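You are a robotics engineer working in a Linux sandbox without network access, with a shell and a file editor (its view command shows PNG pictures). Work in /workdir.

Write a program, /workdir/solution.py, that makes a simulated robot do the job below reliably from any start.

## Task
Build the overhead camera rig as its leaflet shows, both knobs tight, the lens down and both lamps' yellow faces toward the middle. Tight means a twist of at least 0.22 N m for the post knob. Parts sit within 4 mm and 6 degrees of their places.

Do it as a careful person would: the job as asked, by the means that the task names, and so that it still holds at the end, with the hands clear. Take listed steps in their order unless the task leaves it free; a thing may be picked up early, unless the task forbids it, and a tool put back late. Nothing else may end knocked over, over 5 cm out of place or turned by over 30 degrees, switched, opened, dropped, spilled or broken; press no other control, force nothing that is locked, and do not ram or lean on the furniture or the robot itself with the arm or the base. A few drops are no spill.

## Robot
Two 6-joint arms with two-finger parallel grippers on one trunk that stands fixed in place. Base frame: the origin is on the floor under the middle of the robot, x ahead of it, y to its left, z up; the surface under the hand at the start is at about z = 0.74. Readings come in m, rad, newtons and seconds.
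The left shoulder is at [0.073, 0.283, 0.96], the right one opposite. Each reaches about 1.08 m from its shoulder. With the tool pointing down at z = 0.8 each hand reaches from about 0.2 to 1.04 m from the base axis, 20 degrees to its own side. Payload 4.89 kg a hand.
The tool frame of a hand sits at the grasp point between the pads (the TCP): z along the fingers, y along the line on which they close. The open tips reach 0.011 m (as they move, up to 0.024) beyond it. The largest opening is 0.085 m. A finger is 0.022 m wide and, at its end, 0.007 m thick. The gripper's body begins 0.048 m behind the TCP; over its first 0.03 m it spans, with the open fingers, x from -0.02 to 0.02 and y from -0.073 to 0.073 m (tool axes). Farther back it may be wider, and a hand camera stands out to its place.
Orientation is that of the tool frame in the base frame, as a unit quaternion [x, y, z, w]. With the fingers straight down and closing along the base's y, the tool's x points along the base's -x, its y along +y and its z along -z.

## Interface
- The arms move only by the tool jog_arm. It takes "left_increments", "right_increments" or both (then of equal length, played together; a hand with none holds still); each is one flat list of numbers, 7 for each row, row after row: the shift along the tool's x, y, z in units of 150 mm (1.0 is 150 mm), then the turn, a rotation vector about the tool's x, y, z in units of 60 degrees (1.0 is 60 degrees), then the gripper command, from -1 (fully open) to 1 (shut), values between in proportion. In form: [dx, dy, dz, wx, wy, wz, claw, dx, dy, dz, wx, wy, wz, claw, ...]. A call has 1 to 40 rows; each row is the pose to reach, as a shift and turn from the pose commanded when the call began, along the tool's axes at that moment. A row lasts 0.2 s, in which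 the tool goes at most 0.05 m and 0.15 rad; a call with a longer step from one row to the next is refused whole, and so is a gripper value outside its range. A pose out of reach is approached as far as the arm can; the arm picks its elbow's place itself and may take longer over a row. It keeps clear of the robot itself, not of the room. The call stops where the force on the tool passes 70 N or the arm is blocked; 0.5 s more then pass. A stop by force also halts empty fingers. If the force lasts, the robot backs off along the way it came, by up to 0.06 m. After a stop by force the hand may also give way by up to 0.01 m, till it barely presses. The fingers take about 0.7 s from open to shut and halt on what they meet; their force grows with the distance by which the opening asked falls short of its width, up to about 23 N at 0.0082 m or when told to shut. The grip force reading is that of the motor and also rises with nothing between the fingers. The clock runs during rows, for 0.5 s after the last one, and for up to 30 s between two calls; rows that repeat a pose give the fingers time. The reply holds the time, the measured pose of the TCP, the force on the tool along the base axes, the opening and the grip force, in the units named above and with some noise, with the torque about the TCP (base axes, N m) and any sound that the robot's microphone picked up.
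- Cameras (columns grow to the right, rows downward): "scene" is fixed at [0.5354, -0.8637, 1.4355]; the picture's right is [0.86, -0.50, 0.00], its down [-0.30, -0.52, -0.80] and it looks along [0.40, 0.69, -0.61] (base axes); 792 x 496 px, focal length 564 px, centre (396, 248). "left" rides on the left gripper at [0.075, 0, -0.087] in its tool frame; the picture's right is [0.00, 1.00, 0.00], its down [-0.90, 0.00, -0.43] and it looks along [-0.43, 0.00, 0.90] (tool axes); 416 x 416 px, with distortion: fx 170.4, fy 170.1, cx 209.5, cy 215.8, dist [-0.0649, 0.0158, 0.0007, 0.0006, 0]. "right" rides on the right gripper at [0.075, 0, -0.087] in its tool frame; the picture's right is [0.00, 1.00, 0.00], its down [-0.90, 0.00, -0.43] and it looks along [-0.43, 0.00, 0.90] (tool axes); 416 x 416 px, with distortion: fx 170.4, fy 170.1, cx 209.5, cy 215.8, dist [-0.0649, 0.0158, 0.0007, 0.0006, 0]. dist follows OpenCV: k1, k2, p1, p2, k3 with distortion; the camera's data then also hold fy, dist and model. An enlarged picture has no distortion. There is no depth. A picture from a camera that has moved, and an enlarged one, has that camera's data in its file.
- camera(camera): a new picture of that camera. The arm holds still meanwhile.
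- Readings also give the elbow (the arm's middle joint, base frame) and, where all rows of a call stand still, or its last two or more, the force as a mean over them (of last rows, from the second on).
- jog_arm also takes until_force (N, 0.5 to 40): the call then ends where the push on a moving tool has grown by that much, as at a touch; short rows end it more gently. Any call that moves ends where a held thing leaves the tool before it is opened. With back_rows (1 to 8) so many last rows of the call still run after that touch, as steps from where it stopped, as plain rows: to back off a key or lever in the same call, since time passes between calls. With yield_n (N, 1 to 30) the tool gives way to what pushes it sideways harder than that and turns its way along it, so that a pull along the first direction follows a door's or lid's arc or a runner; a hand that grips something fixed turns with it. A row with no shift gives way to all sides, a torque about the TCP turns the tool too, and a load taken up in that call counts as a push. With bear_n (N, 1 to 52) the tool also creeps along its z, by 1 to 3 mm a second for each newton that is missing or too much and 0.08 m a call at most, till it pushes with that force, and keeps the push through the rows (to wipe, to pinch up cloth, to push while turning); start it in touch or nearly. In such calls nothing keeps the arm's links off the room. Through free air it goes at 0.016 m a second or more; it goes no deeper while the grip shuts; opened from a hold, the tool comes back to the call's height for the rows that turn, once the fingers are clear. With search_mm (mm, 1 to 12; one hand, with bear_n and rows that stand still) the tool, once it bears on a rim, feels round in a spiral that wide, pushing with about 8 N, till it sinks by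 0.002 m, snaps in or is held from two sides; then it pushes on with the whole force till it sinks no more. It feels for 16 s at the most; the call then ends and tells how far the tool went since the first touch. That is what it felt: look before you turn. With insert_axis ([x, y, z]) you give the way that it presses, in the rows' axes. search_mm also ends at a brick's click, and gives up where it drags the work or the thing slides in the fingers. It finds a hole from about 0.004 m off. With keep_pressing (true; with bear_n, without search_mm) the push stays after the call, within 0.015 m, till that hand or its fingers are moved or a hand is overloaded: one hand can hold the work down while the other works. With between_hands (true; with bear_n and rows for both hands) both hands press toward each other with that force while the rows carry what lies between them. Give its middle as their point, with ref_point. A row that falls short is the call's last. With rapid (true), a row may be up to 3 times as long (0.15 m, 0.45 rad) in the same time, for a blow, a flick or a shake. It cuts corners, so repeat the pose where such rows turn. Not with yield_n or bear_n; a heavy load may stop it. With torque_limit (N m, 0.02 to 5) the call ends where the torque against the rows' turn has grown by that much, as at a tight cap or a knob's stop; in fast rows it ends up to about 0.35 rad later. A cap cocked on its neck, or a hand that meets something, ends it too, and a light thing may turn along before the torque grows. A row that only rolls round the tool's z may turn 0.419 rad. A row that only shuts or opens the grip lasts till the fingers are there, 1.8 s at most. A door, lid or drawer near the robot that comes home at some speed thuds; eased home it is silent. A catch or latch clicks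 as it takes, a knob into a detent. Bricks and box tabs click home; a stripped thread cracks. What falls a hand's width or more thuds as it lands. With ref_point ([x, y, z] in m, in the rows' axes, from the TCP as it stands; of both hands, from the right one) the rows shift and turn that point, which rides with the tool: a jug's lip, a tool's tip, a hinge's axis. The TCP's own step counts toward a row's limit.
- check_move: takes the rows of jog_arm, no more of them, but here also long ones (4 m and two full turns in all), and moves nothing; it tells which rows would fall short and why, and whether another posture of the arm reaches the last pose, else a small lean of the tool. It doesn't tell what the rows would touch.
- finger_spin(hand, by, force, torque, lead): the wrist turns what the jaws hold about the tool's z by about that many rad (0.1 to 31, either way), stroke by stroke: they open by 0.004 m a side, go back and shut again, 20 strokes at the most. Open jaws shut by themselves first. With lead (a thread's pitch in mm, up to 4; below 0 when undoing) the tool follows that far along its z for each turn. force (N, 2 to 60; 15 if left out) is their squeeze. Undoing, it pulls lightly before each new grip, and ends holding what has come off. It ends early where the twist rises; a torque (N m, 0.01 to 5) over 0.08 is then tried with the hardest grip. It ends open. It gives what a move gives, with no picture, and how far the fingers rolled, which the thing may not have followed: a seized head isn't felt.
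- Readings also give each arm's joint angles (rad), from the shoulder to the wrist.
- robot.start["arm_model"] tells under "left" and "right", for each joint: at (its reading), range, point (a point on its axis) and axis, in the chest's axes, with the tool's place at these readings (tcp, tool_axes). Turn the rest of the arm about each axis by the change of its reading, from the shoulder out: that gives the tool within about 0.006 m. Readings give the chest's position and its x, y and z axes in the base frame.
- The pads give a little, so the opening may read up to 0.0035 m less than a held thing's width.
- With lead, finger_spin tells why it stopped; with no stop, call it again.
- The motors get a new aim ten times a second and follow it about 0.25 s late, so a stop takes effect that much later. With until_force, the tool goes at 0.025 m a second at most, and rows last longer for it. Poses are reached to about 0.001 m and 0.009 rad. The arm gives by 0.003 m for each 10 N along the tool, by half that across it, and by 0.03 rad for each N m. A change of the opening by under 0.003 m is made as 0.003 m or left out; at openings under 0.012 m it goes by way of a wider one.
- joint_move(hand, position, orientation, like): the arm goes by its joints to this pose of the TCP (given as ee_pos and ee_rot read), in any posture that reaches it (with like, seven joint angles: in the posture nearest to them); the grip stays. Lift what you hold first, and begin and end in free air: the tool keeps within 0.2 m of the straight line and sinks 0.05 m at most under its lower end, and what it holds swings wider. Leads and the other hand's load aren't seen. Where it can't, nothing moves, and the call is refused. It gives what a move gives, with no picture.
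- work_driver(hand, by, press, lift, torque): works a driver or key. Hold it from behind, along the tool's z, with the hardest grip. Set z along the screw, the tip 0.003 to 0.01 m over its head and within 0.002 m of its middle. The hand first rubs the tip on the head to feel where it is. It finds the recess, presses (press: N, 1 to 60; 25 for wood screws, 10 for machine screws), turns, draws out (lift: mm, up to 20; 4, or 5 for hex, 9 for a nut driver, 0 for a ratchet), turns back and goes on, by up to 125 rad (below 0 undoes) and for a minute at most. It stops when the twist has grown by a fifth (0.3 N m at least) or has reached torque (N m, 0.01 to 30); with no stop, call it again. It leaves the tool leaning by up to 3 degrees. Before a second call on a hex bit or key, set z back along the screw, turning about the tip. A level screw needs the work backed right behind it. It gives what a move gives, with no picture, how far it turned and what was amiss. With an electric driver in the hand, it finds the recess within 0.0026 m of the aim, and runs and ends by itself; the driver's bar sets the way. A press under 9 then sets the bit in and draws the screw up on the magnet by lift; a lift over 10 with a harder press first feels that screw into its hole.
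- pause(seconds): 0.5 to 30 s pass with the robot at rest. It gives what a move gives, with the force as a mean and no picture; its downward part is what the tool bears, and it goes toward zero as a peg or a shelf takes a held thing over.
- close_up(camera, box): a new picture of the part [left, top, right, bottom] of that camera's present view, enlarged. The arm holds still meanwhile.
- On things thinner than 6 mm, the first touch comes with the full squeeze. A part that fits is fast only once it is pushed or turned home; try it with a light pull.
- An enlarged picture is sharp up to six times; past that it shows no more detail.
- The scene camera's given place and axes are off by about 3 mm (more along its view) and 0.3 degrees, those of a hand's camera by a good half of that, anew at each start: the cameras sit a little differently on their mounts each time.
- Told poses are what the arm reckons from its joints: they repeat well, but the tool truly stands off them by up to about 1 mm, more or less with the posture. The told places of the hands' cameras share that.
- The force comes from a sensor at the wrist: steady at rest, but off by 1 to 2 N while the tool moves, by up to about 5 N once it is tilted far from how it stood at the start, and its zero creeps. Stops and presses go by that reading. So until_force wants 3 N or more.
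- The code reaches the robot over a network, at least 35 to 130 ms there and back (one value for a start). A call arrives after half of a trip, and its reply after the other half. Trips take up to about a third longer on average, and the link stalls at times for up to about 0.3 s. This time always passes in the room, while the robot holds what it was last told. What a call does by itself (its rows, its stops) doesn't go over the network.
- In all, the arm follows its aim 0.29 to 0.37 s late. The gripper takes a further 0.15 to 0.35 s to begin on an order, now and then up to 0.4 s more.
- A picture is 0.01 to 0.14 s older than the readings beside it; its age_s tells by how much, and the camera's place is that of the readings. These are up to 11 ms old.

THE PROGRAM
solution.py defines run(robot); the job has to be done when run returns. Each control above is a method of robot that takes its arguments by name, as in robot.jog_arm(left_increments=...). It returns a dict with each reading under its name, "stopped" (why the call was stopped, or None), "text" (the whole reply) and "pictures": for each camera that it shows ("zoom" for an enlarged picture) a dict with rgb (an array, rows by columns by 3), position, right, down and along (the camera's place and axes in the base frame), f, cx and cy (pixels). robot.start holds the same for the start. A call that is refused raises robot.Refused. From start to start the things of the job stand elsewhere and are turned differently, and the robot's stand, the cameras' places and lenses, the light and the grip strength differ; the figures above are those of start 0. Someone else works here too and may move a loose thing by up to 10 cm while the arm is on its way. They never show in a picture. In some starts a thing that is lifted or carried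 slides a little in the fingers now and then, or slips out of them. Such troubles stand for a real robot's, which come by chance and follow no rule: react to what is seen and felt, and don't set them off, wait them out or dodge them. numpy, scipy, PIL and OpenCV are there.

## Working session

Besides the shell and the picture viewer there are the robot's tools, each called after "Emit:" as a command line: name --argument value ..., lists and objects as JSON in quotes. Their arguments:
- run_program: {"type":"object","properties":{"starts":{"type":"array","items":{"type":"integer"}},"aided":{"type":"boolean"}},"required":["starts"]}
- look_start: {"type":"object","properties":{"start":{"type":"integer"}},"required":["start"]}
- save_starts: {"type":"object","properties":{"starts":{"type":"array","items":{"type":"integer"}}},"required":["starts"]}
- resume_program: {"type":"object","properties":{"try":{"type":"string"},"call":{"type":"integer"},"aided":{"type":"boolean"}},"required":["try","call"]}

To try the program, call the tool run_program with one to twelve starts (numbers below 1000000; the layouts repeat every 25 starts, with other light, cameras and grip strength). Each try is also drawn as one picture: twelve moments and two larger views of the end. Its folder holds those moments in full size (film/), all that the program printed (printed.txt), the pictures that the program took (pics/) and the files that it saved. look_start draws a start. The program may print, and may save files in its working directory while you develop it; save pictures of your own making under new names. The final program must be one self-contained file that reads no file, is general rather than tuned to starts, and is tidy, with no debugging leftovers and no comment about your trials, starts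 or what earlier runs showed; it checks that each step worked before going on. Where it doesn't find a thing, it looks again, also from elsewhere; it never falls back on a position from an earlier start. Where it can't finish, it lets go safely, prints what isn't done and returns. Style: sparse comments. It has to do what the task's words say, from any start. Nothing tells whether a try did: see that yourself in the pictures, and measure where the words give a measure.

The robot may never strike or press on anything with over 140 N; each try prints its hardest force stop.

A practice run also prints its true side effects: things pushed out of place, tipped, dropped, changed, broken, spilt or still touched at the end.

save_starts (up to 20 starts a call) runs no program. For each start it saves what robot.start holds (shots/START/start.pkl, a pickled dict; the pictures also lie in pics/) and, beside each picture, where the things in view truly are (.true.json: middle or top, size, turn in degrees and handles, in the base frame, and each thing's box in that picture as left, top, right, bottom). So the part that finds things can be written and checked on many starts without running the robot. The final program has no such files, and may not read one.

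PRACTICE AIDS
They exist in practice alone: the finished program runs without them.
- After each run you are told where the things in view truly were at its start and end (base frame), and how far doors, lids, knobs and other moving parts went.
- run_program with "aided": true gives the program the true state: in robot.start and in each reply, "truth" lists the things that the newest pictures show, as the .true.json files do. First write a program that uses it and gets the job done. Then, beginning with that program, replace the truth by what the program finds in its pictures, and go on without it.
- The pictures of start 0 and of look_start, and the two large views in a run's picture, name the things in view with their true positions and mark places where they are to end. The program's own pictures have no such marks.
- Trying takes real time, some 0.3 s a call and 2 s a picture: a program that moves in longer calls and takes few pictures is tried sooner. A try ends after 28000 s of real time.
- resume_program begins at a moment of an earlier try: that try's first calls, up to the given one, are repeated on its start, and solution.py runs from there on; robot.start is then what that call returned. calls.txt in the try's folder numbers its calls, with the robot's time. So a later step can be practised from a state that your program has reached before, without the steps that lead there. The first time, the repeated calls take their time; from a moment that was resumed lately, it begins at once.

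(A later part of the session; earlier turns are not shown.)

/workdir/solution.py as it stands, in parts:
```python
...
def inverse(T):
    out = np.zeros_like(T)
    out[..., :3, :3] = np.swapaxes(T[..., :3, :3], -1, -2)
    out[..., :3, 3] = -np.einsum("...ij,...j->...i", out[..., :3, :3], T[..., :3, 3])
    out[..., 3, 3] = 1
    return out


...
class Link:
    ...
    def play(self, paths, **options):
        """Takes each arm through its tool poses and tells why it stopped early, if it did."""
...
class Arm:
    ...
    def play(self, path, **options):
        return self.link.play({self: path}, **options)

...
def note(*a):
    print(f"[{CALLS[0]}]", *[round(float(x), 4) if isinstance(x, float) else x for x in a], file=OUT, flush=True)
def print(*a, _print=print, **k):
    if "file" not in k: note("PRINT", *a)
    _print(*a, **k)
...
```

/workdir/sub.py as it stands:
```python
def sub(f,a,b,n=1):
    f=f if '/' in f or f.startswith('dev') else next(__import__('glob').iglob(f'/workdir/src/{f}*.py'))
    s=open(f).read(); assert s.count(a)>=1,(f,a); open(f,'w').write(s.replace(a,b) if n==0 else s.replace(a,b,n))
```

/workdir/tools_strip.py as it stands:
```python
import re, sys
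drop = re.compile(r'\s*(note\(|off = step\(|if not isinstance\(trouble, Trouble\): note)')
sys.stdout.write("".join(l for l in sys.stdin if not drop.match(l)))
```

```bash
cd /workdir && ls && cat build.sh && cat par.sh && cat virt.sh && diff -r src versions/src_045 | head -120
```

```text
__pycache__
build.sh
colours.pkl
dev_colour.py
dev_colour2.py
dev_common.py
dev_detect.py
dev_dims.py
dev_dims2.py
dev_mosaic.py
dev_pads.py
dev_plan.py
dev_tail.py
dims.pkl
exp
par.sh
pics
runs
scenes
shots
solution.py
src
start0
sub.py
tools_fits.py
tools_log.sh
tools_map.py
tools_plan.py
tools_resume.py
tools_sheet.py
tools_strip.py
tools_truth.py
tools_vis.py
true_poses.pkl
versions
virt.sh
#!/bin/bash
# ./build.sh -> dev build with logging; ./build.sh final -> clean build
cd /workdir
if [ "$1" = final ]; then cat src/*.py | python3 tools_strip.py > solution.py; else cat src/*.py dev_tail.py $1 > solution.py; fi
python3 -m py_compile solution.py && wc -l solution.py
#!/bin/bash
export OMP_NUM_THREADS=1
python3 $1 0 1 2 3 4 5 > /tmp/a.txt 2>&1 & python3 $1 6 7 8 9 10 11 > /tmp/b.txt 2>&1; wait; cat /tmp/a.txt /tmp/b.txt
#!/bin/bash
# virt.sh A B drops : two seed lists in parallel
cd /workdir; (python3 exp/virtual.py $1 $3 > /tmp/v1.txt 2>&1 & python3 exp/virtual.py $2 $3 > /tmp/v2.txt 2>&1; wait); cat /tmp/v1.txt /tmp/v2.txt | grep -E "${4:-.}" | cut -c1-260 | head -${5:-50}; cat /tmp/v1.txt /tmp/v2.txt | awk '$2=="ok"{a++} $2=="FAIL"{b++} END{print a+0" ok",b+0" failed"}'
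diff -r src/30_parts.py versions/src_045/30_parts.py
41c41
<     shape = Shape().prism(rectangle(7.2, 7.2, 0), rectangle(10, 10, 3)).box(10, 10, 3, 170)
---
>     shape = Shape().prism(rectangle(7.2, 7.2, 0), rectangle(10, 10, 3), rectangle(10, 10, 170))
158c158
<          marks=((("yellow",), patch(range(-15, 16, 5), [-13.5], [33, 36, 39])),)),
---
>          marks=(("yellow", patch(range(-15, 16, 5), [-13.5], [33, 36, 39])),)),
167,169c167,168
<          marks=((("pale",), patch([-10.2], [-5, 0, 5], [7, 15, 158, 166])),
<                 (("pale", "grey", "dark"), patch([-4.3], [-0.5, 0.5], range(177, 189, 2))),
<                 (("wood",), np.vstack([patch([-8], [-9, 9], [178, 183, 188]), patch([-2], [-0.5, 0.5], range(-15, -4, 2))])))),
---
>          marks=(("pale", patch([-10.2], [-5, 0, 5], [7, 15, 158, 166])),
>                 ("wood", np.vstack([patch([-8], [-9, 9], [178, 183, 188]), patch([0], [-4, 4], [-8, -12])])))),
187c186
<          marks=((("blue",), patch([-36, -30, -24], [-15, 0, 15], [52.3])), (("pale",), patch([31, 36], [-12, -7], [52.3])))),
---
>          marks=(("blue", patch([-36, -30, -24], [-15, 0, 15], [52.3])), ("pale", patch([31, 36], [-12, -7], [52.3])))),
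190c189
<          depth=18, rests=(UPRIGHT, ON_END + Y * 0.066), marks=((("dark",), circle(13.2, 8, n=12) * MM),),
---
>          depth=18, rests=(UPRIGHT, ON_END + Y * 0.066), marks=(("dark", circle(13.2, 8, n=12) * MM),),
diff -r src/45_detect.py versions/src_045/45_detect.py
144c144
<         for mark, points in kind.marks:
---
>         for colour, points in kind.marks:
148c148
<             marks += np.sum(np.where(painted(label, mark), 1, -1)), len(label)
---
>             marks += np.sum(np.where(label == COLOURS.index(colour), 1, -1)), len(label)
diff -r src/55_plan.py versions/src_045/55_plan.py
211c211
<         keep = (headroom(shut) > -lenience) & (narrow > 2.5 * MM - 2 * lenience)
---
>         keep = np.minimum(headroom(shut), narrow - 2.5 * MM) > -lenience
218c218
<             cost = np.where((headroom(wide) > -lenience) & (room > 2.5 * MM - 2 * lenience), cost, np.inf)
---
>             cost = np.where(np.minimum(headroom(wide), room - 2.5 * MM) > -lenience, cost, np.inf)
```

```bash
cd /workdir && ./build.sh && time ./par.sh dev_detect.py | cut -c1-200 | tail -50
```

```text
2776 solution.py
0 17s 15 base0.57 bar0.49!4mm came0.75 dish0.65 crad0.62 knob0.62!4mm knob0.59!4mm wind0.56 hood0.73 hood0.55 post0.56 post0.55 lamp0.71 lamp0.62!3mm micr0.40 0.59 1.3
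1 19s 15 base0.66 bar0.71 came0.75 dish0.69 crad0.60 knob0.61 knob0.60 wind0.55 hood0.79 hood0.70 post0.58 post0.57 lamp0.84 lamp0.60 micr0.36 0.59 1.29
2 16s 15 base0.59 bar0.46 came0.93 dish0.66 crad0.56 knob0.60 knob0.56 wind0.60 hood0.72 hood0.67 post0.56 post0.56 lamp0.66 lamp0.60 micr0.55 0.59 1.29
3 19s 15 base0.67 bar0.64 came0.80 dish0.69 crad0.63 knob0.68 knob0.66 wind0.66 hood0.76 hood0.70 post0.56 post0.53 lamp0.48 lamp0.45 micr0.68 0.59 1.29
4 22s 15 base0.62 bar0.65 came0.85 dish0.69 crad0.62 knob0.64 knob0.63 wind0.61 hood0.72 hood0.70 post0.58 post0.52 lamp0.81 lamp0.62 micr0.47 0.59 1.29
5 20s 15 base0.58 bar0.64!3mm came0.66 dish0.68 crad0.58 knob0.59 knob0.57 wind0.48 hood0.71 hood0.68 post0.56 post0.54 lamp0.78 lamp0.54 micr0.55 0.59 1.29
6 16s 15 base0.61 bar0.59 came0.88 dish0.73 crad0.58 knob0.59 knob0.59 wind0.49 hood0.71 hood0.69 post0.55 post0.48 lamp0.72 lamp0.65 micr0.55 0.59 1.29
7 41s 15 base0.56 bar0.40 came0.84 dish0.57 crad0.56!7mm knob0.64 knob0.62 wind0.71 hood0.70 hood0.66 post0.53 lamp0.73 lamp0.50!8deg micr0.54 post0.37!4mm 0.59 1.29
8 19s 15 base0.63 bar0.60 came0.92 dish0.56!5mm crad0.63 knob0.62 knob0.60!3mm wind0.59 hood0.71 hood0.65 post0.54 post0.54 lamp0.80 lamp0.57 micr0.54 0.59 1.3
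9 18s 15 base0.67 bar0.69 came0.82 dish0.79 crad0.62 knob0.66!3mm knob0.65 wind0.62 hood0.76 hood0.69 post0.66 post0.62 lamp0.86 lamp0.82 micr0.59 0.59 1.3
10 20s 15 base0.70 bar0.62 came0.77 dish0.71 crad0.68 knob0.67 knob0.62 wind0.63 hood0.77 hood0.76 post0.69 post0.59 lamp0.87 lamp0.62 micr0.54 0.59 1.3
11 20s 15 base0.66 bar0.66 came0.74 dish0.68 crad0.55 knob0.62 knob0.59 wind0.61 hood0.76 hood0.71 post0.60 post0.58 lamp0.83 lamp0.76 micr0.62 0.59 1.3
real	2m13.636s
user	3m55.626s
sys	0m0.615s
```

```bash
cd /workdir && time ./virt.sh 0:6 13:19 0 FAIL
```

```text
12 ok 0 failed
real	6m14.469s
user	10m57.118s
sys	0m3.373s
```

```bash
cd /workdir && cp -r src versions/src_046 && ./build.sh final && wc -c solution.py && grep -n "#" solution.py | cut -c1-170 | head -60; grep -n "open(\|pickle\|note(\|truth\|print(" solution.py | cut -c1-170; python3 -m pyflakes solution.py 2>&1 | head
```

```text
2662 solution.py
129407 solution.py
21:# ---------------------------------------------------------------- geometry
101:# ---------------------------------------------------------------- shapes (made in mm, kept in m)
248:# ---------------------------------------------------------------- the parts (origin at the middle of the underside)
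458:# ---------------------------------------------------------------- the arm's build
459:# Joints: heading, shoulder, elbow, then the tool's pitch, sideways lean and roll.
558:# ---------------------------------------------------------------- pictures and edge fitting
779:# ---------------------------------------------------------------- finding parts by colour and outline
1126:# ---------------------------------------------------------------- driving an arm
1300:# ---------------------------------------------------------------- free ways and grips
1586:# ---------------------------------------------------------------- the leaflet, and where things are to go
1983:# ---------------------------------------------------------------- looking closely, taking and putting
2347:# ---------------------------------------------------------------- the job
2652:            print("Trouble:", trouble)
2660:            print("Trouble:", trouble)
2662:    print("Not done: " + ", ".join(undone) if undone else "The rig is built.")
python3.13: No module named pyflakes
```

```bash
cd /workdir && wc -l src/* && cat src/80_job.py | cut -c1-200 | head -420
```

```text
    98 src/10_geometry.py
   147 src/20_shape.py
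   210 src/30_parts.py
   100 src/35_kinematics.py
   221 src/40_fit.py
   347 src/45_detect.py
   174 src/50_arm.py
   287 src/55_plan.py
   397 src/60_layout.py
   380 src/70_hands.py
   336 src/80_job.py
  2697 total


# ---------------------------------------------------------------- the job

SURVEY_SPOTS = {1: ((0.56, 0.42), (0.79, 0.42), (0.77, 0.12), (0.56, 0.12)),
                -1: ((0.56, -0.48), (0.79, -0.48), (0.77, -0.18), (0.56, -0.18))}
SURVEY_CHANGES = ((0, 1, 0), (-0.03, 1.3, 20), (0, 1.12, -20))
TILES = ((4, 10, 212, 218), (204, 10, 412, 218), (4, 130, 212, 338), (204, 130, 412, 338))
TRIES = 6


class Job(Hands):
    def __init__(self, robot):
        super().__init__(robot)
        self.surveys = 0

    def pictures_of_table(self, side):
        arm, views = self.engage(side, OPEN), []
        dx, spread, turn = SURVEY_CHANGES[self.surveys % len(SURVEY_CHANGES)]
        R = rot(turn * DEG * Z) @ rot(-15 * DEG * Y) @ DOWN
        for x, y in SURVEY_SPOTS[side]:
            self.go(arm, pose(R, np.array([x + dx, y * spread, 1.15]) - R @ arm.mount[:3, 3]))
            if arm.mount is arm.told_mount:
                arm.calibrate()
            views += [arm.picture(box) for box in TILES]
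        if arm.wood is None:
            arm.wood = wood_tone(views)
        for view in views:
            view.wood = arm.wood
        return views

    def pictures_round(self, spot):
        spot = np.r_[spot[:2], TABLE + 0.02]
        arm, views = self.engage(min(SIDES, key=lambda side: norm(spot - shoulder(side))), OPEN), []
        for lean in ((0, -40), (30, -15), (0, 15), (-30, -15)):
            R = rot(np.r_[lean, 0] * DEG) @ DOWN
            tools = np.array([pose(R, spot - R @ (arm.mount[:3, 3] + Z * away)) for away in (0.26, 0.32, 0.38)])
            for T in tools[self.space(arm).allows(tools, 0.025)][:1]:
                self.go(arm, T)
                views.append(arm.look(padded(spot[None], 0.1)))
        return views

    def review(self, views):
        """Follows the base if it has shifted, and forgets loose parts that have gone and a dish knocked off its low ring."""
        layout, ring = self.layout, self.layout.seats[1]
        if len(layout.rig) == 1:
            layout.seats[0].part = None
        for part in layout.loose + [seat.part for seat in layout.seats[:2] if seat.part]:
            best = past_plate(views_of(part.kind, part.T, views), layout.besides(part))
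            leeway = (3 * MM, 0.1) if part is ring.part else ()
            seen = fit_resting(part.kind, part.T, best, self.bodies_besides(part), 6 * MM, False, *leeway)[0]
            if part is layout.base:
                note("base seen", round(seen.score, 2), step(part.T, seen.T, part.T))
                if seen.score > 0.3 and apart(part.kind, seen.T, part.T)[0] > 2.5 * MM:
                    layout.move(part, seen.T)
            elif part is ring.part:
                note("dish seen", round(seen.score, 2), (seen.middle - part.middle) * 1000)
                if seen.score < 0.25 or not sits_right(part.kind, seen.T, part.T):
                    ring.part = None
                    layout.forget(part)
            elif seen.score < 0.3 and not part.askew:
                note("gone", part.kind.name, round(seen.score, 2))
                layout.forget(part)

    def look_at_seats(self, views):
        """Finds missing parts that stand on their seats."""
        layout = self.layout
        for seat in layout.seats[1:]:
            if seat.kind in layout.missing and not seat.part and seat.on.part:
                home = seat.on.part.T @ seat.T
                fit = fit_edges(seat.kind.shape, home, views_of(seat.kind, home, views), home, [5 * MM] * 3 + [0] * 3,
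                                [3 * MM, 3 * MM, 6 * MM, 0.03, 0.03, 0.1], self.bodies_besides())
                fill = colour_match(seat.kind, fit.T, views_of(seat.kind, home, views), self.bodies_besides())[0]
                note("at seat", seat.kind.name, round(fit.score, 2), fit.count, round(fill, 2))
                if fit.score > 0.42 and fill > (0.25 if seat.kind.name == "post" else 0.8):
                    layout.parts.append(Part(seat.kind, fit.T, askew=not sits_right(seat.kind, fit.T, home)))
                    seat.part = None if layout.parts[-1].askew else layout.parts[-1]

    def survey(self):
        layout = self.layout
        views = [view for side in SIDES for view in self.pictures_of_table(side)]
        self.surveys += 1
        again = self.surveys > 1
        if not again:
            layout.table.map_outline(views)
        self.review(views)
        self.look_at_seats(views)
        if layout.missing and again:
            found = detect(views, layout.table, layout.missing, layout.parts, again)
            note("rough", [(part.kind.name, round(part.score, 2), part.middle * 1000, part.T[2, :3]) for part in found])
            sure = [part.kind for part in found if part.score > 0.4]
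            spots = [spot for kind, spot in layout.traces.items() if layout.missing.count(kind) > sure.count(kind)]
            for spot in spots + [part.middle for part in found]:
                views += self.pictures_round(spot)
            self.look_at_seats(views)
        if layout.missing:
            found = detect(views, layout.table, layout.missing, layout.parts, again)
            note("found", [(part.kind.name, round(part.score, 2), part.middle * 1000, part.T[2, :3]) for part in found] if again else len(found))
            layout.parts += found
        layout.table.map_clutter(views, layout.parts)
        if not bases_among(layout.parts):
            raise Trouble("the base is not found")
        layout.seats[0].part = bases_among(layout.parts)[0]

    def way_out(self, part):
        """For a part that cannot be moved: a neighbour to move first, or else the part once it is pushed round."""
        moved, staging = self.layout.clearing(part)
        if not staging.carries and self.push_round(part):
            staging = self.layout.staging(part, self.layout.seat_for(part))
        return moved, staging

    def stage(self, part, staging):
        """Sets a part down at another place on the table, or else a neighbour that is in the way."""
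        if not staging.carries:
            part, staging = self.way_out(part)
            note("CLEAR", part.kind.name)
        if not staging.carries:
            raise Lost(part, "cannot be taken as it lies")
        first, last = staging.carries[0], staging.carries[-1]
        arm = self.engage(first.side, first.take_opening)
        if not self.take(arm, part, first):
            return False
        if last is not first:
            note("PASS", part.kind.name)
            self.hand_over(arm, first.put, last)
        self.set_down(self.arms[last.side], staging.place)
        return True

    def drag(self, goal, hands):
        layout = self.layout
        for slack in np.linspace(1, 2.5, 6):
            shift, turn = apart(layout.base.kind, layout.base.T, goal)
            if shift < 5 * MM * slack and turn < 1.5 * DEG * slack:
                return
            way, holds = layout.drag(goal, hands)
            grips = {self.arms[side]: inverse(way[0]) @ tools[0] for side, (tools, _) in holds.items()}
            self.withdraw()
            for arm, grip in grips.items():
                arm.jaws(holds[arm.side][1].min())
                tool = layout.base.T @ grip
                fit = self.measure_fixed(arm, layout.base, [tool], tool[:3, 3], 0.1)
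                if fit.score < 0.25:
                    raise Lost(layout.base)
                self.close_in(arm, layout.base, fit.T @ grip)
                arm.grip()
                if abs(arm.width - 30.8 * MM) > 3 * MM:
                    raise Trouble("the fingers did not get the socket")
            start = layout.base.T
            count = int(max(norm(apply(way[-1], SOCKETS) - apply(start, SOCKETS))) / 0.006) + 1
            poses = between(start, way[-1], np.minimum(np.arange(1, count + 3) / count, 1))
            stopped = self.link.play({arm: list(poses @ inverse(start) @ arm.T) for arm in grips})
            note("  dragged", stopped, [arm.force for arm in grips])
            layout.move(layout.base, way[-1])
            for arm in grips:
                arm.jaws(holds[arm.side][1].min())
            views = []
            for arm in grips:
                arm.glide(backed(arm.T), step=0.01)
                views.append(arm.look(padded(outline_of(layout.base), 0.01)))
            seen = fit_resting(layout.base.kind, layout.base.T, views, self.bodies_besides(layout.base), 8 * MM, False)[0]
            note("  base", round(seen.score, 2), seen.T[:3, 3] * 1000, yaw_of(seen.T) / DEG)
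            if seen.score < 0.22:
                raise Lost(layout.base)
            layout.move(layout.base, seen.T)
        raise Trouble("the base does not come to its place")

    def place_base(self):
        layout, awkward = self.layout, []
        for _ in range(12):
            pulled, layout.lane, blockers = layout.base_way(awkward)
            if not blockers:
                break
            part = blockers[0]
            staging = layout.staging(part, layout.seat_for(part))
            note("BLOCKER", part.kind.name, staging.cost)
            if staging.carries or part in awkward:
                self.stage(part, staging)
            else:
                awkward.append(part)
        else:
            raise Trouble("the base's way does not come clear")
        self.drag(pulled, 1)
        self.drag(layout.site, 2)
        layout.lane = []
        layout.order_twins()

    def lift_leaners(self):
        """Lays down the parts that lie on others, the highest first, and looks at what they lay on."""
        layout = self.layout
        for _ in range(5):
            for part in sorted((part for part in layout.loose if part.askew), key=lambda part: -part.middle[2]):
                staging = layout.staging(part, layout.seat_for(part))
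                note("LEANER", part.kind.name, staging.cost)
                if staging.carries:
                    break
            else:
                return
            if self.stage(part, staging):
                self.survey()

    def fetch_far_parts(self):
        """Brings forward what the rig would shut in."""
        layout = self.layout
        for part in layout.loose:
            seat = layout.seat_for(part)
            for _ in range(3):
                if not layout.shut_in(part, seat):
                    break
                moved, staging = part, layout.staging(part, seat)
                if not staging.carries:
                    moved, staging = self.way_out(part)
                note("FETCH", moved.kind.name + "?" * (not staging.carries), staging.cost)
                if not staging.carries or (self.stage(moved, staging) and moved is part):
                    break

    def find_seat(self, arm, seat, tool):
        """Where a part has to end, as the arm that brings it sees the place."""
        home = seat.on.part.T @ seat.T
        mouth = home[:3, 3] + Z * seat.kind.depth * MM
        anchors = [(stud.part, apply(stud.part.T, Z * 192 * MM), 0.03) for stud in seat.studs]
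        anchors = anchors or [(seat.on.part, mouth, 0.09 if seat.kind.name == "dish" else max(0.04, norm(seat.kind.shape.bounds[1, :2]) + 0.012))]
        found = []
        for part, site, radius in anchors:
            tools = [shifted(tool, (site - mouth) * share) for share in ((0, 0.4, 0.8, 1.2) if seat.studs else (0,))]
            fit = self.measure_fixed(arm, part, tools, site, radius)
            if fit.score < 0.25:
                raise Trouble(f"the {part.kind.name} is not where it was")
            found.append(apply(fit.T @ inverse(part.T), site))
        along = found[1] - found[0] if seat.studs else (fit.T @ seat.T)[:3, 0]
        return flat(*(np.mean(found, axis=0) - Z * seat.kind.depth * MM), np.arctan2(along[1], along[0]))

    def mount(self, seat, part, carry):
        kind = part.kind
        arm = self.engage(carry.side, carry.take_opening)
        home = self.find_seat(arm, seat, carry.put)
        if not self.take(arm, part, carry):
            return
        turned, opening = self.bring(arm, home, kind.depth * MM + 6 * MM, seat.on.kind)
        self.insert(arm, turned)
        tool = arm.T
        seat.tight = kind.name == "knob" and self.tighten(arm, turned, kind.proud * MM)
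        self.let_go(arm, opening)
        part.T, part.askew = home, False
        fit = self.measure_fixed(arm, part, [tool], part.middle, 0.2, doubt=True)
        note("  VERIFY", kind.name, round(fit.score, 2), (apply(fit.T, kind.middle) - part.middle) * 1000, round(apart(kind, fit.T, home)[1] / DEG, 1))
        if fit.score < 0.22:
            raise Lost(part)
        part.T, part.askew = fit.T, not sits_right(kind, fit.T, home)
        if part.askew:
            raise Trouble(f"the {kind.name} does not sit right")
        seat.part = part

    def retighten(self, seat):
        """Turns a knob that is on its stud already."""
        layout, knob = self.layout, seat.part
        puts = layout.puts(seat, [part for part in layout.rig if part is not knob], layout.loose)
        side = min(SIDES, key=lambda side: puts[side].costs.min())
        best = puts[side].costs.argmin()
        arm, tool = self.engage(side, puts[side].openings[best]), puts[side].tools[best]
        knob.T = self.measure_fixed(arm, knob, [tool], knob.middle, 0.2).T
        self.close_in(arm, knob, shifted(tool, knob.T[:3, 3] - seat.nominal(layout.base.T)[:3, 3]))
        seat.tight = self.tighten(arm, knob.T, 0.0)
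        self.let_go(arm, puts[side].openings[best])

    def assemble(self):
        layout = self.layout
        for kind in KINDS.values():
            if kind.name in ("dish", "post") and any(part.kind is kind for part in layout.loose):
                self.fetch_far_parts()
            for _ in range(8):
                undone = [seat for seat in layout.seats if seat.kind is kind and not seat.done]
                if not undone:
                    break
                if undone[0].part:
                    self.retighten(undone[0])
                    continue
                if not any(part.kind is kind for part in layout.loose):
                    raise Trouble(f"the {kind.name} is not found")
                seat, part, carry = layout.pairing(kind)[0]
                staging = layout.staging(part, seat) if carry.cost > 2 else Staging()
                if np.isfinite(carry.cost) and carry.cost < staging.cost + 1:
                    note("MOUNT", kind.name, round(carry.cost, 2), carry.side, "lean", [round(angle_between(T[:3, 2], -Z) / DEG) for T in (carry.take, carry.put)], "t", self.link.readings["t"])
                    self.mount(seat, part, carry)
                else:
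                    note("STAGE", kind.name, staging.cost)
                    self.stage(part, staging)
            else:
                raise Trouble(f"the {kind.name} does not get to its seat")

    def free_hands(self):
        for arm in sorted(self.arms.values(), key=lambda arm: arm.load is not None):
            if arm.load and arm.holds:
                try:
                    self.park(self.arms[-arm.side])
                    self.set_aside(arm)
                except Trouble as trouble:
                    note("aside failed", trouble)
                    if arm.load and arm.holds:
                        self.drop_off(arm)
            if arm.load:
                self.layout.forget(arm.load)
                arm.load = None
            if arm.shut:
                arm.jaws(min(OPEN, arm.width + SLACKS[1]))
                arm.glide(backed(arm.T), step=0.005, until_force=10)

    def work(self):
        self.free_hands()
        self.survey()
        if self.layout.missing:
            self.survey()
        self.lift_leaners()
        if len(self.layout.rig) < 2:
            self.place_base()
        self.assemble()


def run(robot):
    job, failures = Job(robot), []
    while failures.count(len(job.layout.rig)) < TRIES:
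        try:
            job.work()
            break
        except Exception as trouble:
            print("Trouble:", trouble)
            if not isinstance(trouble, Trouble): note(traceback.format_exc()[-900:])
            failures.append(len(job.layout.rig))
            if isinstance(trouble, Lost) and trouble.part not in job.layout.rig[1:]:
                job.layout.forget(trouble.part)
    for last in (job.free_hands, job.withdraw):
        try:
            last()
        except Trouble as trouble:
            print("Trouble:", trouble)
    undone = [seat.kind.name for seat in job.layout.seats if not seat.done]
    print("Not done: " + ", ".join(undone) if undone else "The rig is built.")
```

```bash
cd /workdir && cat src/70_hands.py | cut -c1-200
```

```text
# ---------------------------------------------------------------- looking closely, taking and putting

VIEW_OFFSETS = np.array(list(itertools.product((BACK, 0.075), (0, 0.03, 0.07), (0, -0.04, 0.04), (0.028, 0.014, 0))))
SPIN, PITCH, TIGHT = 14.0, 1.25 * MM, 0.45
HOPS = np.vstack([np.zeros((1, 3)), circle(1.7, 0, n=6)[[0, 3, 1, 4, 2, 5]], circle(3.2, 0, n=10)]) * MM
SLIDES = np.vstack([np.zeros((1, 3)), *(circle(radius, 2, n=12) for radius in (8, 16, 28))]) * MM


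class Lost(Trouble):
    """A part has to be looked for anew."""

    def __init__(self, part, why="is not where it was"):
        super().__init__(f"the {part.kind.name} {why}")
        self.part = part


def nearest_alike(kind, T, reference):
    copies = T @ kind.symmetries
    return copies[np.sum(copies[:, :3, :3] * reference[:3, :3], axis=(1, 2)).argmax()]


def apart(kind, A, B):
    """How far two poses of a part differ, in place and in angle."""
    A = nearest_alike(kind, A, B)
    angle = angle_between(A[:3, 2], B[:3, 2]) if kind.turns > 4 else norm(rotvec(A[:3, :3].T @ B[:3, :3]))
    return norm(apply(A, kind.middle) - apply(B, kind.middle)), angle


def sits_right(kind, T, home):
    shift = apply(T, kind.middle) - apply(home, kind.middle)
    return norm(shift[:2]) < 3 * MM and abs(shift[2]) < 4 * MM and apart(kind, T, home)[1] < 5 * DEG


def padded(points, margin):
    return np.vstack([points + margin * d for d in (X, Y, Z, -X, -Y, -Z)])


def outline_of(part):
    corners = part.kind.shape.corners
    return apply(part.T, corners[::1 + len(corners) // 60])


class Hands:
    def __init__(self, robot):
        self.link = Link(robot)
        self.arms = {arm.side: arm for arm in (Arm(self.link, name) for name in HANDS)}
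        self.layout = Layout()

    def space(self, arm):
        return Space(arm, self.layout.table, self.layout.besides(arm.load), self.arms[-arm.side])

    def go(self, arm, T):
        stopped = arm.play(Router(self.space(arm), arm.T, T).rows())
        if stopped and arm.load and "left the tool" in stopped:
            self.check_load(arm)
            stopped = arm.play(Router(self.space(arm), arm.T, T).rows())
        if stopped or norm(arm.T[:3, 3] - T[:3, 3]) > 0.01:
            raise Trouble(f"the {arm.name} arm did not arrive ({stopped})")

    def park(self, arm):
        T = pose(DOWN, (0.44, arm.side * 0.6, 1.06))
        if norm(arm.T[:3, 3] - T[:3, 3]) > 0.02:
            self.go(arm, T)

    def withdraw(self):
        for arm in self.arms.values():
            self.park(arm)

    def engage(self, side, opening):
        """The arm of that side, with the other one out of its way."""
        self.park(self.arms[-side])
        self.arms[side].jaws(opening)
        return self.arms[side]

    def bodies_besides(self, *parts):
        holding = [(hand_shape(round(arm.width / MM)), arm.T) for arm in self.arms.values() if arm.load in parts]
        return [part.body for part in self.layout.parts if part not in parts] + holding

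    def stereo(self, arm, tools, part, points, margin):
        """Two enlarged pictures of points on a part, from either side of a spot near one of the tool poses."""
        offsets = np.tile(VIEW_OFFSETS, (len(tools), 1))
        back, rise, along, aside = offsets.T[..., None]
        tools = np.repeat(tools, len(VIEW_OFFSETS), axis=0)
        tools = shifted(tools, Z * rise - tools[:, :3, 2] * back + tools[:, :3, 0] * along)
        pairs = np.stack([shifted(tools, side * tools[:, :3, 1] * aside) for side in SIDES], axis=1)
        costs = 5 * norm((tools @ arm.mount)[:, :3, 3] - points.mean(0)) - 30 * aside[:, 0] + 2 * np.abs(along[:, 0])
        costs[~self.space(arm).allows(pairs, 0.012).all(1)] = np.inf
        best, bodies = (np.inf, backed(np.stack([tools[0]] * 2), 0)), self.bodies_besides(part)
        for k in np.argsort(costs):
            if costs[k] >= best[0]:
                break
            hidden = 1 - np.mean([arm.sees(T, points, bodies) for T in pairs[k]])
            best = min(best, (costs[k] + 1.5 * hidden + 9 * (hidden > 0.97), pairs[k]), key=lambda option: option[0])
        views = []
        for T in sorted(best[1], key=lambda T: norm(T[:3, 3] - arm.T[:3, 3])):
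            self.go(arm, T)
            views.append(arm.look(padded(points, margin), margin=2))
        return views

    def measure_loose(self, arm, part, tool):
        """Measures a loose part anew from close by; tells whether it lay about as thought."""
        views = self.stereo(arm, [tool], part, outline_of(part), 12 * MM)
        level = abs(outline_of(part)[:, 2].min() - TABLE) < 5 * MM and not part.askew
        views = views if level else past_plate(views, self.layout.parts)
        found = fit_resting(part.kind, part.T, views, self.bodies_besides(part), 8 * MM, True, 3 * MM, 1e-4 if level else 0.1)
        seen = max(found, key=lambda other: other.score * (1 if apart(part.kind, other.T, part.T)[1] < 1 else 0.8))
        T = nearest_alike(part.kind, seen.T, part.T)
        note("  loose", part.kind.name, [round(other.score, 2) for other in found], step(flat(*part.middle), T, part.T))
        if seen.score < 0.2:
            raise Lost(part)
        shift, turn = apart(part.kind, T, part.T)
        self.layout.move(part, T)
        return shift < 7 * MM and turn < 8 * DEG

    def measure_fixed(self, arm, part, tools, site, radius, doubt=False):
        """The pose of a part of the rig as this arm sees it round the site."""
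        shape = part.kind.shape
        points = apply(part.T, shape.corners)
        points = points[norm(points - site) < radius]
        views = self.stereo(arm, tools, part, points[::1 + len(points) // 40], 8 * MM)
        tilt = MM / norm(shape.bounds[1] - part.kind.middle)
        frame = pose(None, site)
        turn = np.pi / 5 if part.kind.name == "knob" else 0.0
        fit = fit_edges(shape, part.T, views, frame, [4.5 * MM] * 3 + [0, 0, turn],
                        [3 * MM] * 3 + [tilt, tilt, 2 * tilt + turn], self.bodies_besides(part))
        note("  fixed", part.kind.name, round(fit.score, 2), fit.count, step(frame, fit.T, part.T), fit.sigma[:3] * 1000)
        if doubt:
            fit.T = right_way_round(part.kind, fit.T, views, self.bodies_besides(part))
        return fit

    def check_load(self, arm):
        """Makes sure that the load is still held, and follows it if it has slid; tells whether it has."""
        part = arm.load
        kind, shape, (rock, spin) = part.kind, part.kind.shape, part.kind.play
        part.T = arm.T @ arm.held
        if not arm.holds:
            raise Trouble(f"the {kind.name} has left the fingers")
        view = arm.look(padded(outline_of(part), 6 * MM), margin=2)
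        tool, rig = view.tool, [other.body for other in self.layout.rig]
        T, closing = tool @ arm.gripped, tool[:3, 1]
        across = unit(np.cross(closing, Z))
        frame = pose(np.stack([across, closing, np.cross(across, closing)], axis=1), apply(tool, Z * (tip(arm.width) - 8 * MM)))
        firm = refine_edges(shape, tool @ arm.held, [view], frame, [0.07 * MM] * 3 + [rock / 8, 0.001, spin / 8], rig, T)
        spans, loose = [6 * MM, 0, 6 * MM, 0, 6 * DEG, spin * (spin > 0.1)], [4 * MM, 0.5 * MM, 4 * MM, rock, 0.1, spin]
        sunk = fit_edges(shape, T, [view], frame, [0, *spans[1:]], [0.3 * MM, 0.3 * MM, MM, rock, 0.012, spin], rig)
        fit = fit_edges(shape, T, [view], frame, spans, loose, rig)
        if fit.score < 0.42:
            view = arm.look(padded(outline_of(Part(kind, T)), 0.035), margin=2)
            wide = fit_edges(shape, shifted(T, -Z * 0.01), [view], frame, [0.028, 0, 0.028, 0, 0.6, 0],
                             [0.03, 0.5 * MM, 0.03, rock, 0.5, spin])
            view = arm.look(padded(outline_of(Part(kind, wide.T)), 6 * MM), margin=2)
            wide = refine_edges(shape, wide.T, [view], frame, loose)
            note("  wide", round(wide.score, 2), wide.count, arm.pinches(shape, wide.T), step(frame, wide.T, T))
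            if arm.pinches(shape, wide.T) and wide.count > 0.4 * fit.count and wide.score > fit.score + 0.04:
                fit = wide
        best = max((firm, 1.0), (sunk, 0.84), (fit, 0.75), key=lambda option: option[0].score * option[1])[0]
        slid = best is not firm
        note("  load", "" if not slid else "SUNK" if best is sunk else "SLID", [round(f.score, 2) for f in (firm, sunk, fit)], step(frame, best.T, T), arm.width)
        if max(fit.score, firm.score) < min(0.35, 0.65 * arm.clearest):
            raise Trouble(f"the {kind.name} does not show in the fingers")
        part.T, arm.held, arm.clearest = best.T, inverse(tool) @ best.T, max(arm.clearest, best.score)
        if slid:
            arm.gripped = arm.held
        return slid

    def close_in(self, arm, part, goal):
        self.go(arm, backed(goal))
        view = arm.look(padded(outline_of(part), 8 * MM))
        last = refine_edges(part.kind.shape, part.T, [view], pose(None, goal[:3, 3]), [MM] * 3 + [0.005] * 3, self.bodies_besides(part))
        note("  last", round(last.score, 2), last.count)
        if last.count > 30 and last.score < 0.2:
            raise Lost(part)
        start = backed(goal, 0.028)
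        stopped = arm.glide(start, step=0.005, until_force=8)
        if not stopped:
            arm.settle(start)
            stopped = arm.glide(shifted(arm.T, goal[:3, 3] - arm.T[:3, 3]), step=0.004, until_force=6)
        if stopped:
            arm.glide(backed(goal))
            raise Trouble("the fingers met something")

    def seize(self, arm, part, grip, width):
        self.close_in(arm, part, part.T @ grip)
        arm.grip(max(0.0, width - part.kind.squash * MM))
        note("  grip", arm.name, arm.width, width, untwist(inverse(part.T @ grip) @ arm.T) * 1000)
        if not -0.2 * width - 3 * MM < arm.width - width < 3 * MM:
            raise Trouble(f"the fingers did not get the {part.kind.name}")
        arm.load, arm.grip_width, arm.clearest = part, arm.width, 0.42
        arm.held = arm.gripped = twist(untwist(inverse(arm.T) @ part.T @ grip) * [1, 0, 1, 0, 1, 0]) @ inverse(grip)

    def take(self, arm, part, carry):
        """Lifts a part; tells if instead it lay so differently that a new plan is needed."""
        grip = inverse(part.T) @ carry.take
        if not self.measure_loose(arm, part, carry.take):
            return False
        self.seize(arm, part, grip, carry.width)
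        self.lift(arm)
        self.check_load(arm)
        return True

    def lift(self, arm):
        """Lifts the load, after drawing it out from under any loose part that overhangs it."""
        stops = [share * SLIDES for share in (0, 0.5, 1)] + [SLIDES + Z * share * LIFT for share in (0.3, 0.6, 1)]
        q, spare = solve_joints(arm.side, shifted(np.tile(arm.T, (len(stops), len(SLIDES), 1, 1)), stops))
        gaps = gap_to_parts(*arm_balls(arm.side, q, arm.balls), [part for part in self.layout.loose if part is not arm.load])
        slide = SLIDES[np.argmax(np.minimum(gaps.min(0), 3 * MM) - 0.08 * norm(SLIDES) + np.minimum(spare.min(0) + 6 * MM, 0))]
        if slide.any():
            note("  DRAWN OUT", slide * 1000, gaps[:, 0] * 1000)
            arm.glide(shifted(arm.T, slide), step=0.003, until_force=8)
        arm.glide(shifted(arm.T, Z * LIFT), step=0.008)

    def hand_over(self, giver, tool, carry):
        """Passes the load to the other hand, with the giver's tool at that pose."""
        part, taker = giver.load, self.arms[carry.side]
        grip = inverse(tool @ giver.gripped) @ carry.take
        self.go(giver, tool)
        self.check_load(giver)
        taker.jaws(carry.take_opening)
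        fit = self.measure_fixed(taker, part, [carry.take], part.middle, 0.07)
        if fit.score < 0.2:
            raise Trouble(f"the other hand does not see the {part.kind.name}")
        part.T = nearest_alike(part.kind, fit.T, part.T)
        self.seize(taker, part, grip, carry.width)
        self.let_go(giver, giver.width + SLACKS[1], 2 * BACK)
        self.park(giver)
        self.check_load(taker)

    def way_to_put(self, arm, T, rise, support=None):
        """The cost, the part's pose and the opening for putting the load at a pose with the hold it has."""
        kind, parts = arm.load.kind, self.layout.besides(arm.load)
        copies = T @ kind.symmetries
        supports = [part for part in parts if support and part.kind is support]
        costs, openings = tool_access(arm.side, copies @ inverse(arm.held), np.full(len(copies), arm.width), rise,
                                      self.layout.table, parts, supports, lenience=1.4 * MM)
        return costs.min(), copies[costs.argmin()], openings[costs.argmin()]

    def bring(self, arm, T, height, support=None):
        """Carries the load to that height over a pose, high at first in case it has slid."""
        for _ in range(5):
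            cost, T, opening = self.way_to_put(arm, T, height, support)
            if not np.isfinite(cost):
                break
            tools = np.array([shifted(T, Z * (height + extra)) @ inverse(arm.held) for extra in (0.035, 0.02, 0.008, 0)])
            allowed = self.space(arm).allows(tools, 0.0)
            self.go(arm, tools[allowed.argmax() if allowed.any() else -1])
            if self.check_load(arm):
                continue
            stopped = arm.glide(tools[-1], step=0.005, until_force=6)
            if not self.check_load(arm) and not stopped:
                return T, opening
        raise Trouble(f"the {arm.load.kind.name} cannot be put as it is held")

    def lower(self, arm, by, force):
        return arm.glide(shifted(arm.T, -Z * by), step=0.0013, hold=0, until_force=force)

    def let_go(self, arm, opening, back=BACK):
        arm.jaws(opening)
        arm.load = None
        arm.glide(backed(arm.T, back), step=0.01)

    def set_down(self, arm, place):
        part = arm.load
        over, opening = self.bring(arm, shifted(place, Z * SAG), 5 * MM)
        self.lower(arm, 16 * MM, 4)
        note("  set down", (arm.T @ arm.held)[2, 3] - place[2, 3], arm.force)
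        tool = arm.T
        self.let_go(arm, opening)
        part.T, part.askew = shifted(over, -Z * SAG), False
        self.measure_loose(arm, part, tool)

    def set_aside(self, arm):
        """Lays the load on a free place, whichever way the hold allows."""
        part = arm.load
        arm.glide(shifted(arm.T, Z * (part.kind.depth * MM + HOVER)), step=0.004, until_force=12)
        self.check_load(arm)
        for rest in part.kind.rests:
            for _, place in itertools.islice(self.layout.free_places(part, part.T, self.layout.besides(part), rest), 40):
                if self.way_to_put(arm, shifted(place, Z * SAG), LIFT)[0] < 1.5:
                    return self.set_down(arm, place)
        raise Trouble(f"there is no place for the {part.kind.name}")

    def drop_off(self, arm):
        """Lowers a load of unknown pose over a free place till it touches, and lets go."""
        part = arm.load
        for _, place in itertools.islice(self.layout.free_places(part, part.T, self.layout.besides(part), part.kind.rests[0]), 40):
            T = pose(arm.T[:3, :3], apply(place, part.kind.middle) * [1, 1, 0] + Z * (TABLE + 0.15))
            if self.space(arm).allows(np.array([T, shifted(T, -Z * 0.06)]), 0.01).all():
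                self.go(arm, T)
                break
        for _ in range(4):
            if arm.glide(shifted(arm.T, -Z * 0.06), step=0.002, hold=0, until_force=5):
                break
        self.layout.forget(part)
        self.let_go(arm, min(OPEN, arm.width + SLACKS[0]))

    def push_round(self, part):
        """Turns a part that no grip reaches, push by push, till one does; tells whether it has pushed."""
        for pushes in range(10):
            nudge, before = self.layout.nudge(part), part.T
            if not np.isfinite(nudge.cost):
                break
            note("NUDGE", part.kind.name, round(nudge.cost, 2), nudge.side, nudge.start[:3, 3] * 1000, nudge.start[:3, 2], round(yaw_of(nudge.swing) / DEG))
            arm = self.engage(nudge.side, 0.0)
            if self.measure_loose(arm, part, nudge.start):
                start, touch, end = part.T @ inverse(before) @ np.array([nudge.start, nudge.touch, nudge.swing @ nudge.touch])
                self.go(arm, backed(start))
                stopped = arm.play([*line(arm.T, start, 0.005), *line(start, touch, 0.003), *line(touch, end, 0.003), end], until_force=6)
                note("  pushed", stopped, arm.force)
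                self.layout.move(part, part.T if stopped else end @ inverse(touch) @ part.T)
                arm.glide(backed(arm.T @ inverse(touch) @ start, 0.02), step=0.005)
                self.measure_loose(arm, part, arm.T)
        return pushes > 0

    def hook(self, arm, touch, choice):
        """Hangs a corner of the tilted hood over the lamp's top and swings the rest of it down from there."""
        corners = rectangle(25, 13, 0) * MM
        corner = corners[np.argsort(norm(apply(touch, corners) - shoulder(arm.side)))[choice % 4]]
        out = np.sign(corner)

        def tool(tilt, aside, height):
            swing = pose(rot(np.cross(Z, out * [6.5, 12, 0]) * DEG * tilt), corner + (out * aside + Z * height) * MM)
            return touch @ swing @ pose(None, -corner) @ inverse(arm.held)
        stops = [shifted(arm.T, Z * 5 * MM), tool(1, 3.3, 5), tool(1, 3.3, -3.3), tool(1, -3, -3.3), tool(0, -3, -4), tool(0, 0, -8)]
        arm.glide(stops[0], step=0.005)
        if arm.play([T for A, B in zip(stops, stops[1:]) for T in [*line(A, B, 0.003), B, B]], until_force=10):
            arm.glide(shifted(arm.T, Z * 0.012), step=0.005)
            arm.glide(stops[0], step=0.005)

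    def insert(self, arm, home):
        """Lowers the load into its seat; where it meets the rim, it feels for the hole and tries round about."""
        kind = arm.load.kind
        depth, seated = kind.depth * MM, kind.proud * MM + 2.2 * MM

        def height():
            return (arm.T @ arm.held)[2, 3] - home[2, 3]

        ahead = arm.T[:3, 0] - arm.T[:3, 2] * np.sign(arm.T[2, 0])
        for tried, hop in enumerate(apply(flat(0, 0, 0, np.arctan2(ahead[1], ahead[0])), HOPS)):
            entry = shifted(home, hop + Z * (depth + 5 * MM)) @ inverse(arm.held)
            arm.glide(entry, step=0.005)
            arm.settle(entry, arm.held[:3, 3])
            off = step(home, arm.T @ arm.held, home)
            stopped = self.lower(arm, depth + 11 * MM, 4 if kind.gentle else 7)
            note("  probe", hop[:2] * 1000, off, "->", round(height() * 1000, 1), bool(stopped))
            if kind.name == "hood" and abs(height() - depth) < 4 * MM:
                self.hook(arm, shifted(home, hop / 2 + Z * (height() + 0.5 * MM)), tried)
                note("  hook", round(height() * 1000, 1))
            begun = seated < height() < depth - 4 * MM
            if kind.feel and (begun or (seated < height() < depth + 3 * MM and not hop.any())):
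                arm.play([arm.T] * 2, bear_n=20, search_mm=4, insert_axis=(-arm.T[2, :3]).tolist())
                note("  search", step(home, arm.T @ arm.held, home))
                stopped = None
            elif begun:
                stopped = self.lower(arm, height() + 9 * MM, 7 if kind.gentle else 20)
                note("  push", round(height() * 1000, 1), bool(stopped))
            if not stopped or not arm.holds:
                self.check_load(arm)
            if height() < -4 * MM:
                raise Trouble(f"the {kind.name} did not meet its seat")
            if height() < seated:
                return
            arm.glide(shifted(arm.T, Z * (depth + 5 * MM - height())), step=0.005)
            self.check_load(arm)
        raise Trouble(f"the {kind.name} does not go into its seat")

    def tighten(self, arm, home, proud):
        """Spins the knob down its stud, with the hand set right over it again after each few turns."""
        top = arm.T[2, 3] - home[2, 3] - proud
        arm.load = None
        for spins in range(1, 8):
            reply = self.link.call("finger_spin", hand=arm.name, by=SPIN, force=15, torque=TIGHT, lead=PITCH / MM)
            arm.claw = 1 - 2 * arm.width / OPEN
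            note("  spin", (arm.T[:3, 3] - home[:3, 3]) * 1000, reply["fingers rolled"], reply["stopped"])
            if reply["stopped"]:
                return "torque" in reply["stopped"]
            left = max(0.0, proud - spins * SPIN / (2 * np.pi) * PITCH)
            arm.glide(flat(*(home[:3, 3] + Z * (top + left)), yaw_of(arm.T @ pose(DOWN))) @ pose(DOWN), step=0.004)
        return False
```

```bash
cd /workdir && head -22 solution.py; python3 - <<'E'
import ast,re
src=open('/workdir/solution.py').read()
t=ast.parse(src)
names=[]
for n in ast.walk(t):
    if isinstance(n,(ast.FunctionDef,ast.ClassDef)): names.append(n.name)
for n in t.body:
    if isinstance(n,ast.Assign):
        for x in ast.walk(n.targets[0]):
            if isinstance(x,ast.Name): names.append(x.id)
    if isinstance(n,(ast.Import,ast.ImportFrom)):
        for a in n.names: names.append((a.asname or a.name).split('.')[0])
print([k for k in set(names) if len(re.findall(r'\b'+k+r'\b',src))<2])
# unused locals
for f in ast.walk(t):
    if isinstance(f,ast.FunctionDef):
        st={x.id for x in ast.walk(f) if isinstance(x,ast.Name) and isinstance(x.ctx,ast.Store)}
        ld={x.id for x in ast.walk(f) if isinstance(x,ast.Name) and isinstance(x.ctx,ast.Load)}
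        u=st-ld-{'_'}
        if u: print(f.name,u)
print(max(len(l) for l in src.splitlines()))
E
```

```text
"""Builds the overhead camera rig in the order of its leaflet."""
import itertools
from copy import copy
from dataclasses import dataclass, field
from functools import cached_property, lru_cache

import cv2
import numpy as np
from scipy import ndimage
from scipy.sparse.csgraph import dijkstra
from scipy.spatial import ConvexHull, KDTree
from scipy.spatial.transform import Rotation

MM = 0.001
DEG = np.pi / 180
TABLE = 0.74
HANDS = ("left", "right")
X, Y, Z = np.eye(3)


# ---------------------------------------------------------------- geometry

[]
drag {'stopped'}
147
```

```bash
cd /workdir && PYTHONPATH=. python3 - <<'E'
from sub import sub
sub('80','''            stopped = self.link.play({arm: list(poses @ inverse(start) @ arm.T) for arm in grips})
            note("  dragged", stopped, [arm.force for arm in grips])''','''            self.link.play({arm: list(poses @ inverse(start) @ arm.T) for arm in grips})
            note("  dragged", [arm.force for arm in grips])''')
E
rm -rf versions/src_046; cp -r src versions/src_046 && ./build.sh final && cp solution.py versions/solution_046.py && md5sum solution.py
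```

```text
2662 solution.py
020d0334fef63a8d41fae5d6662bc4f6  solution.py
```

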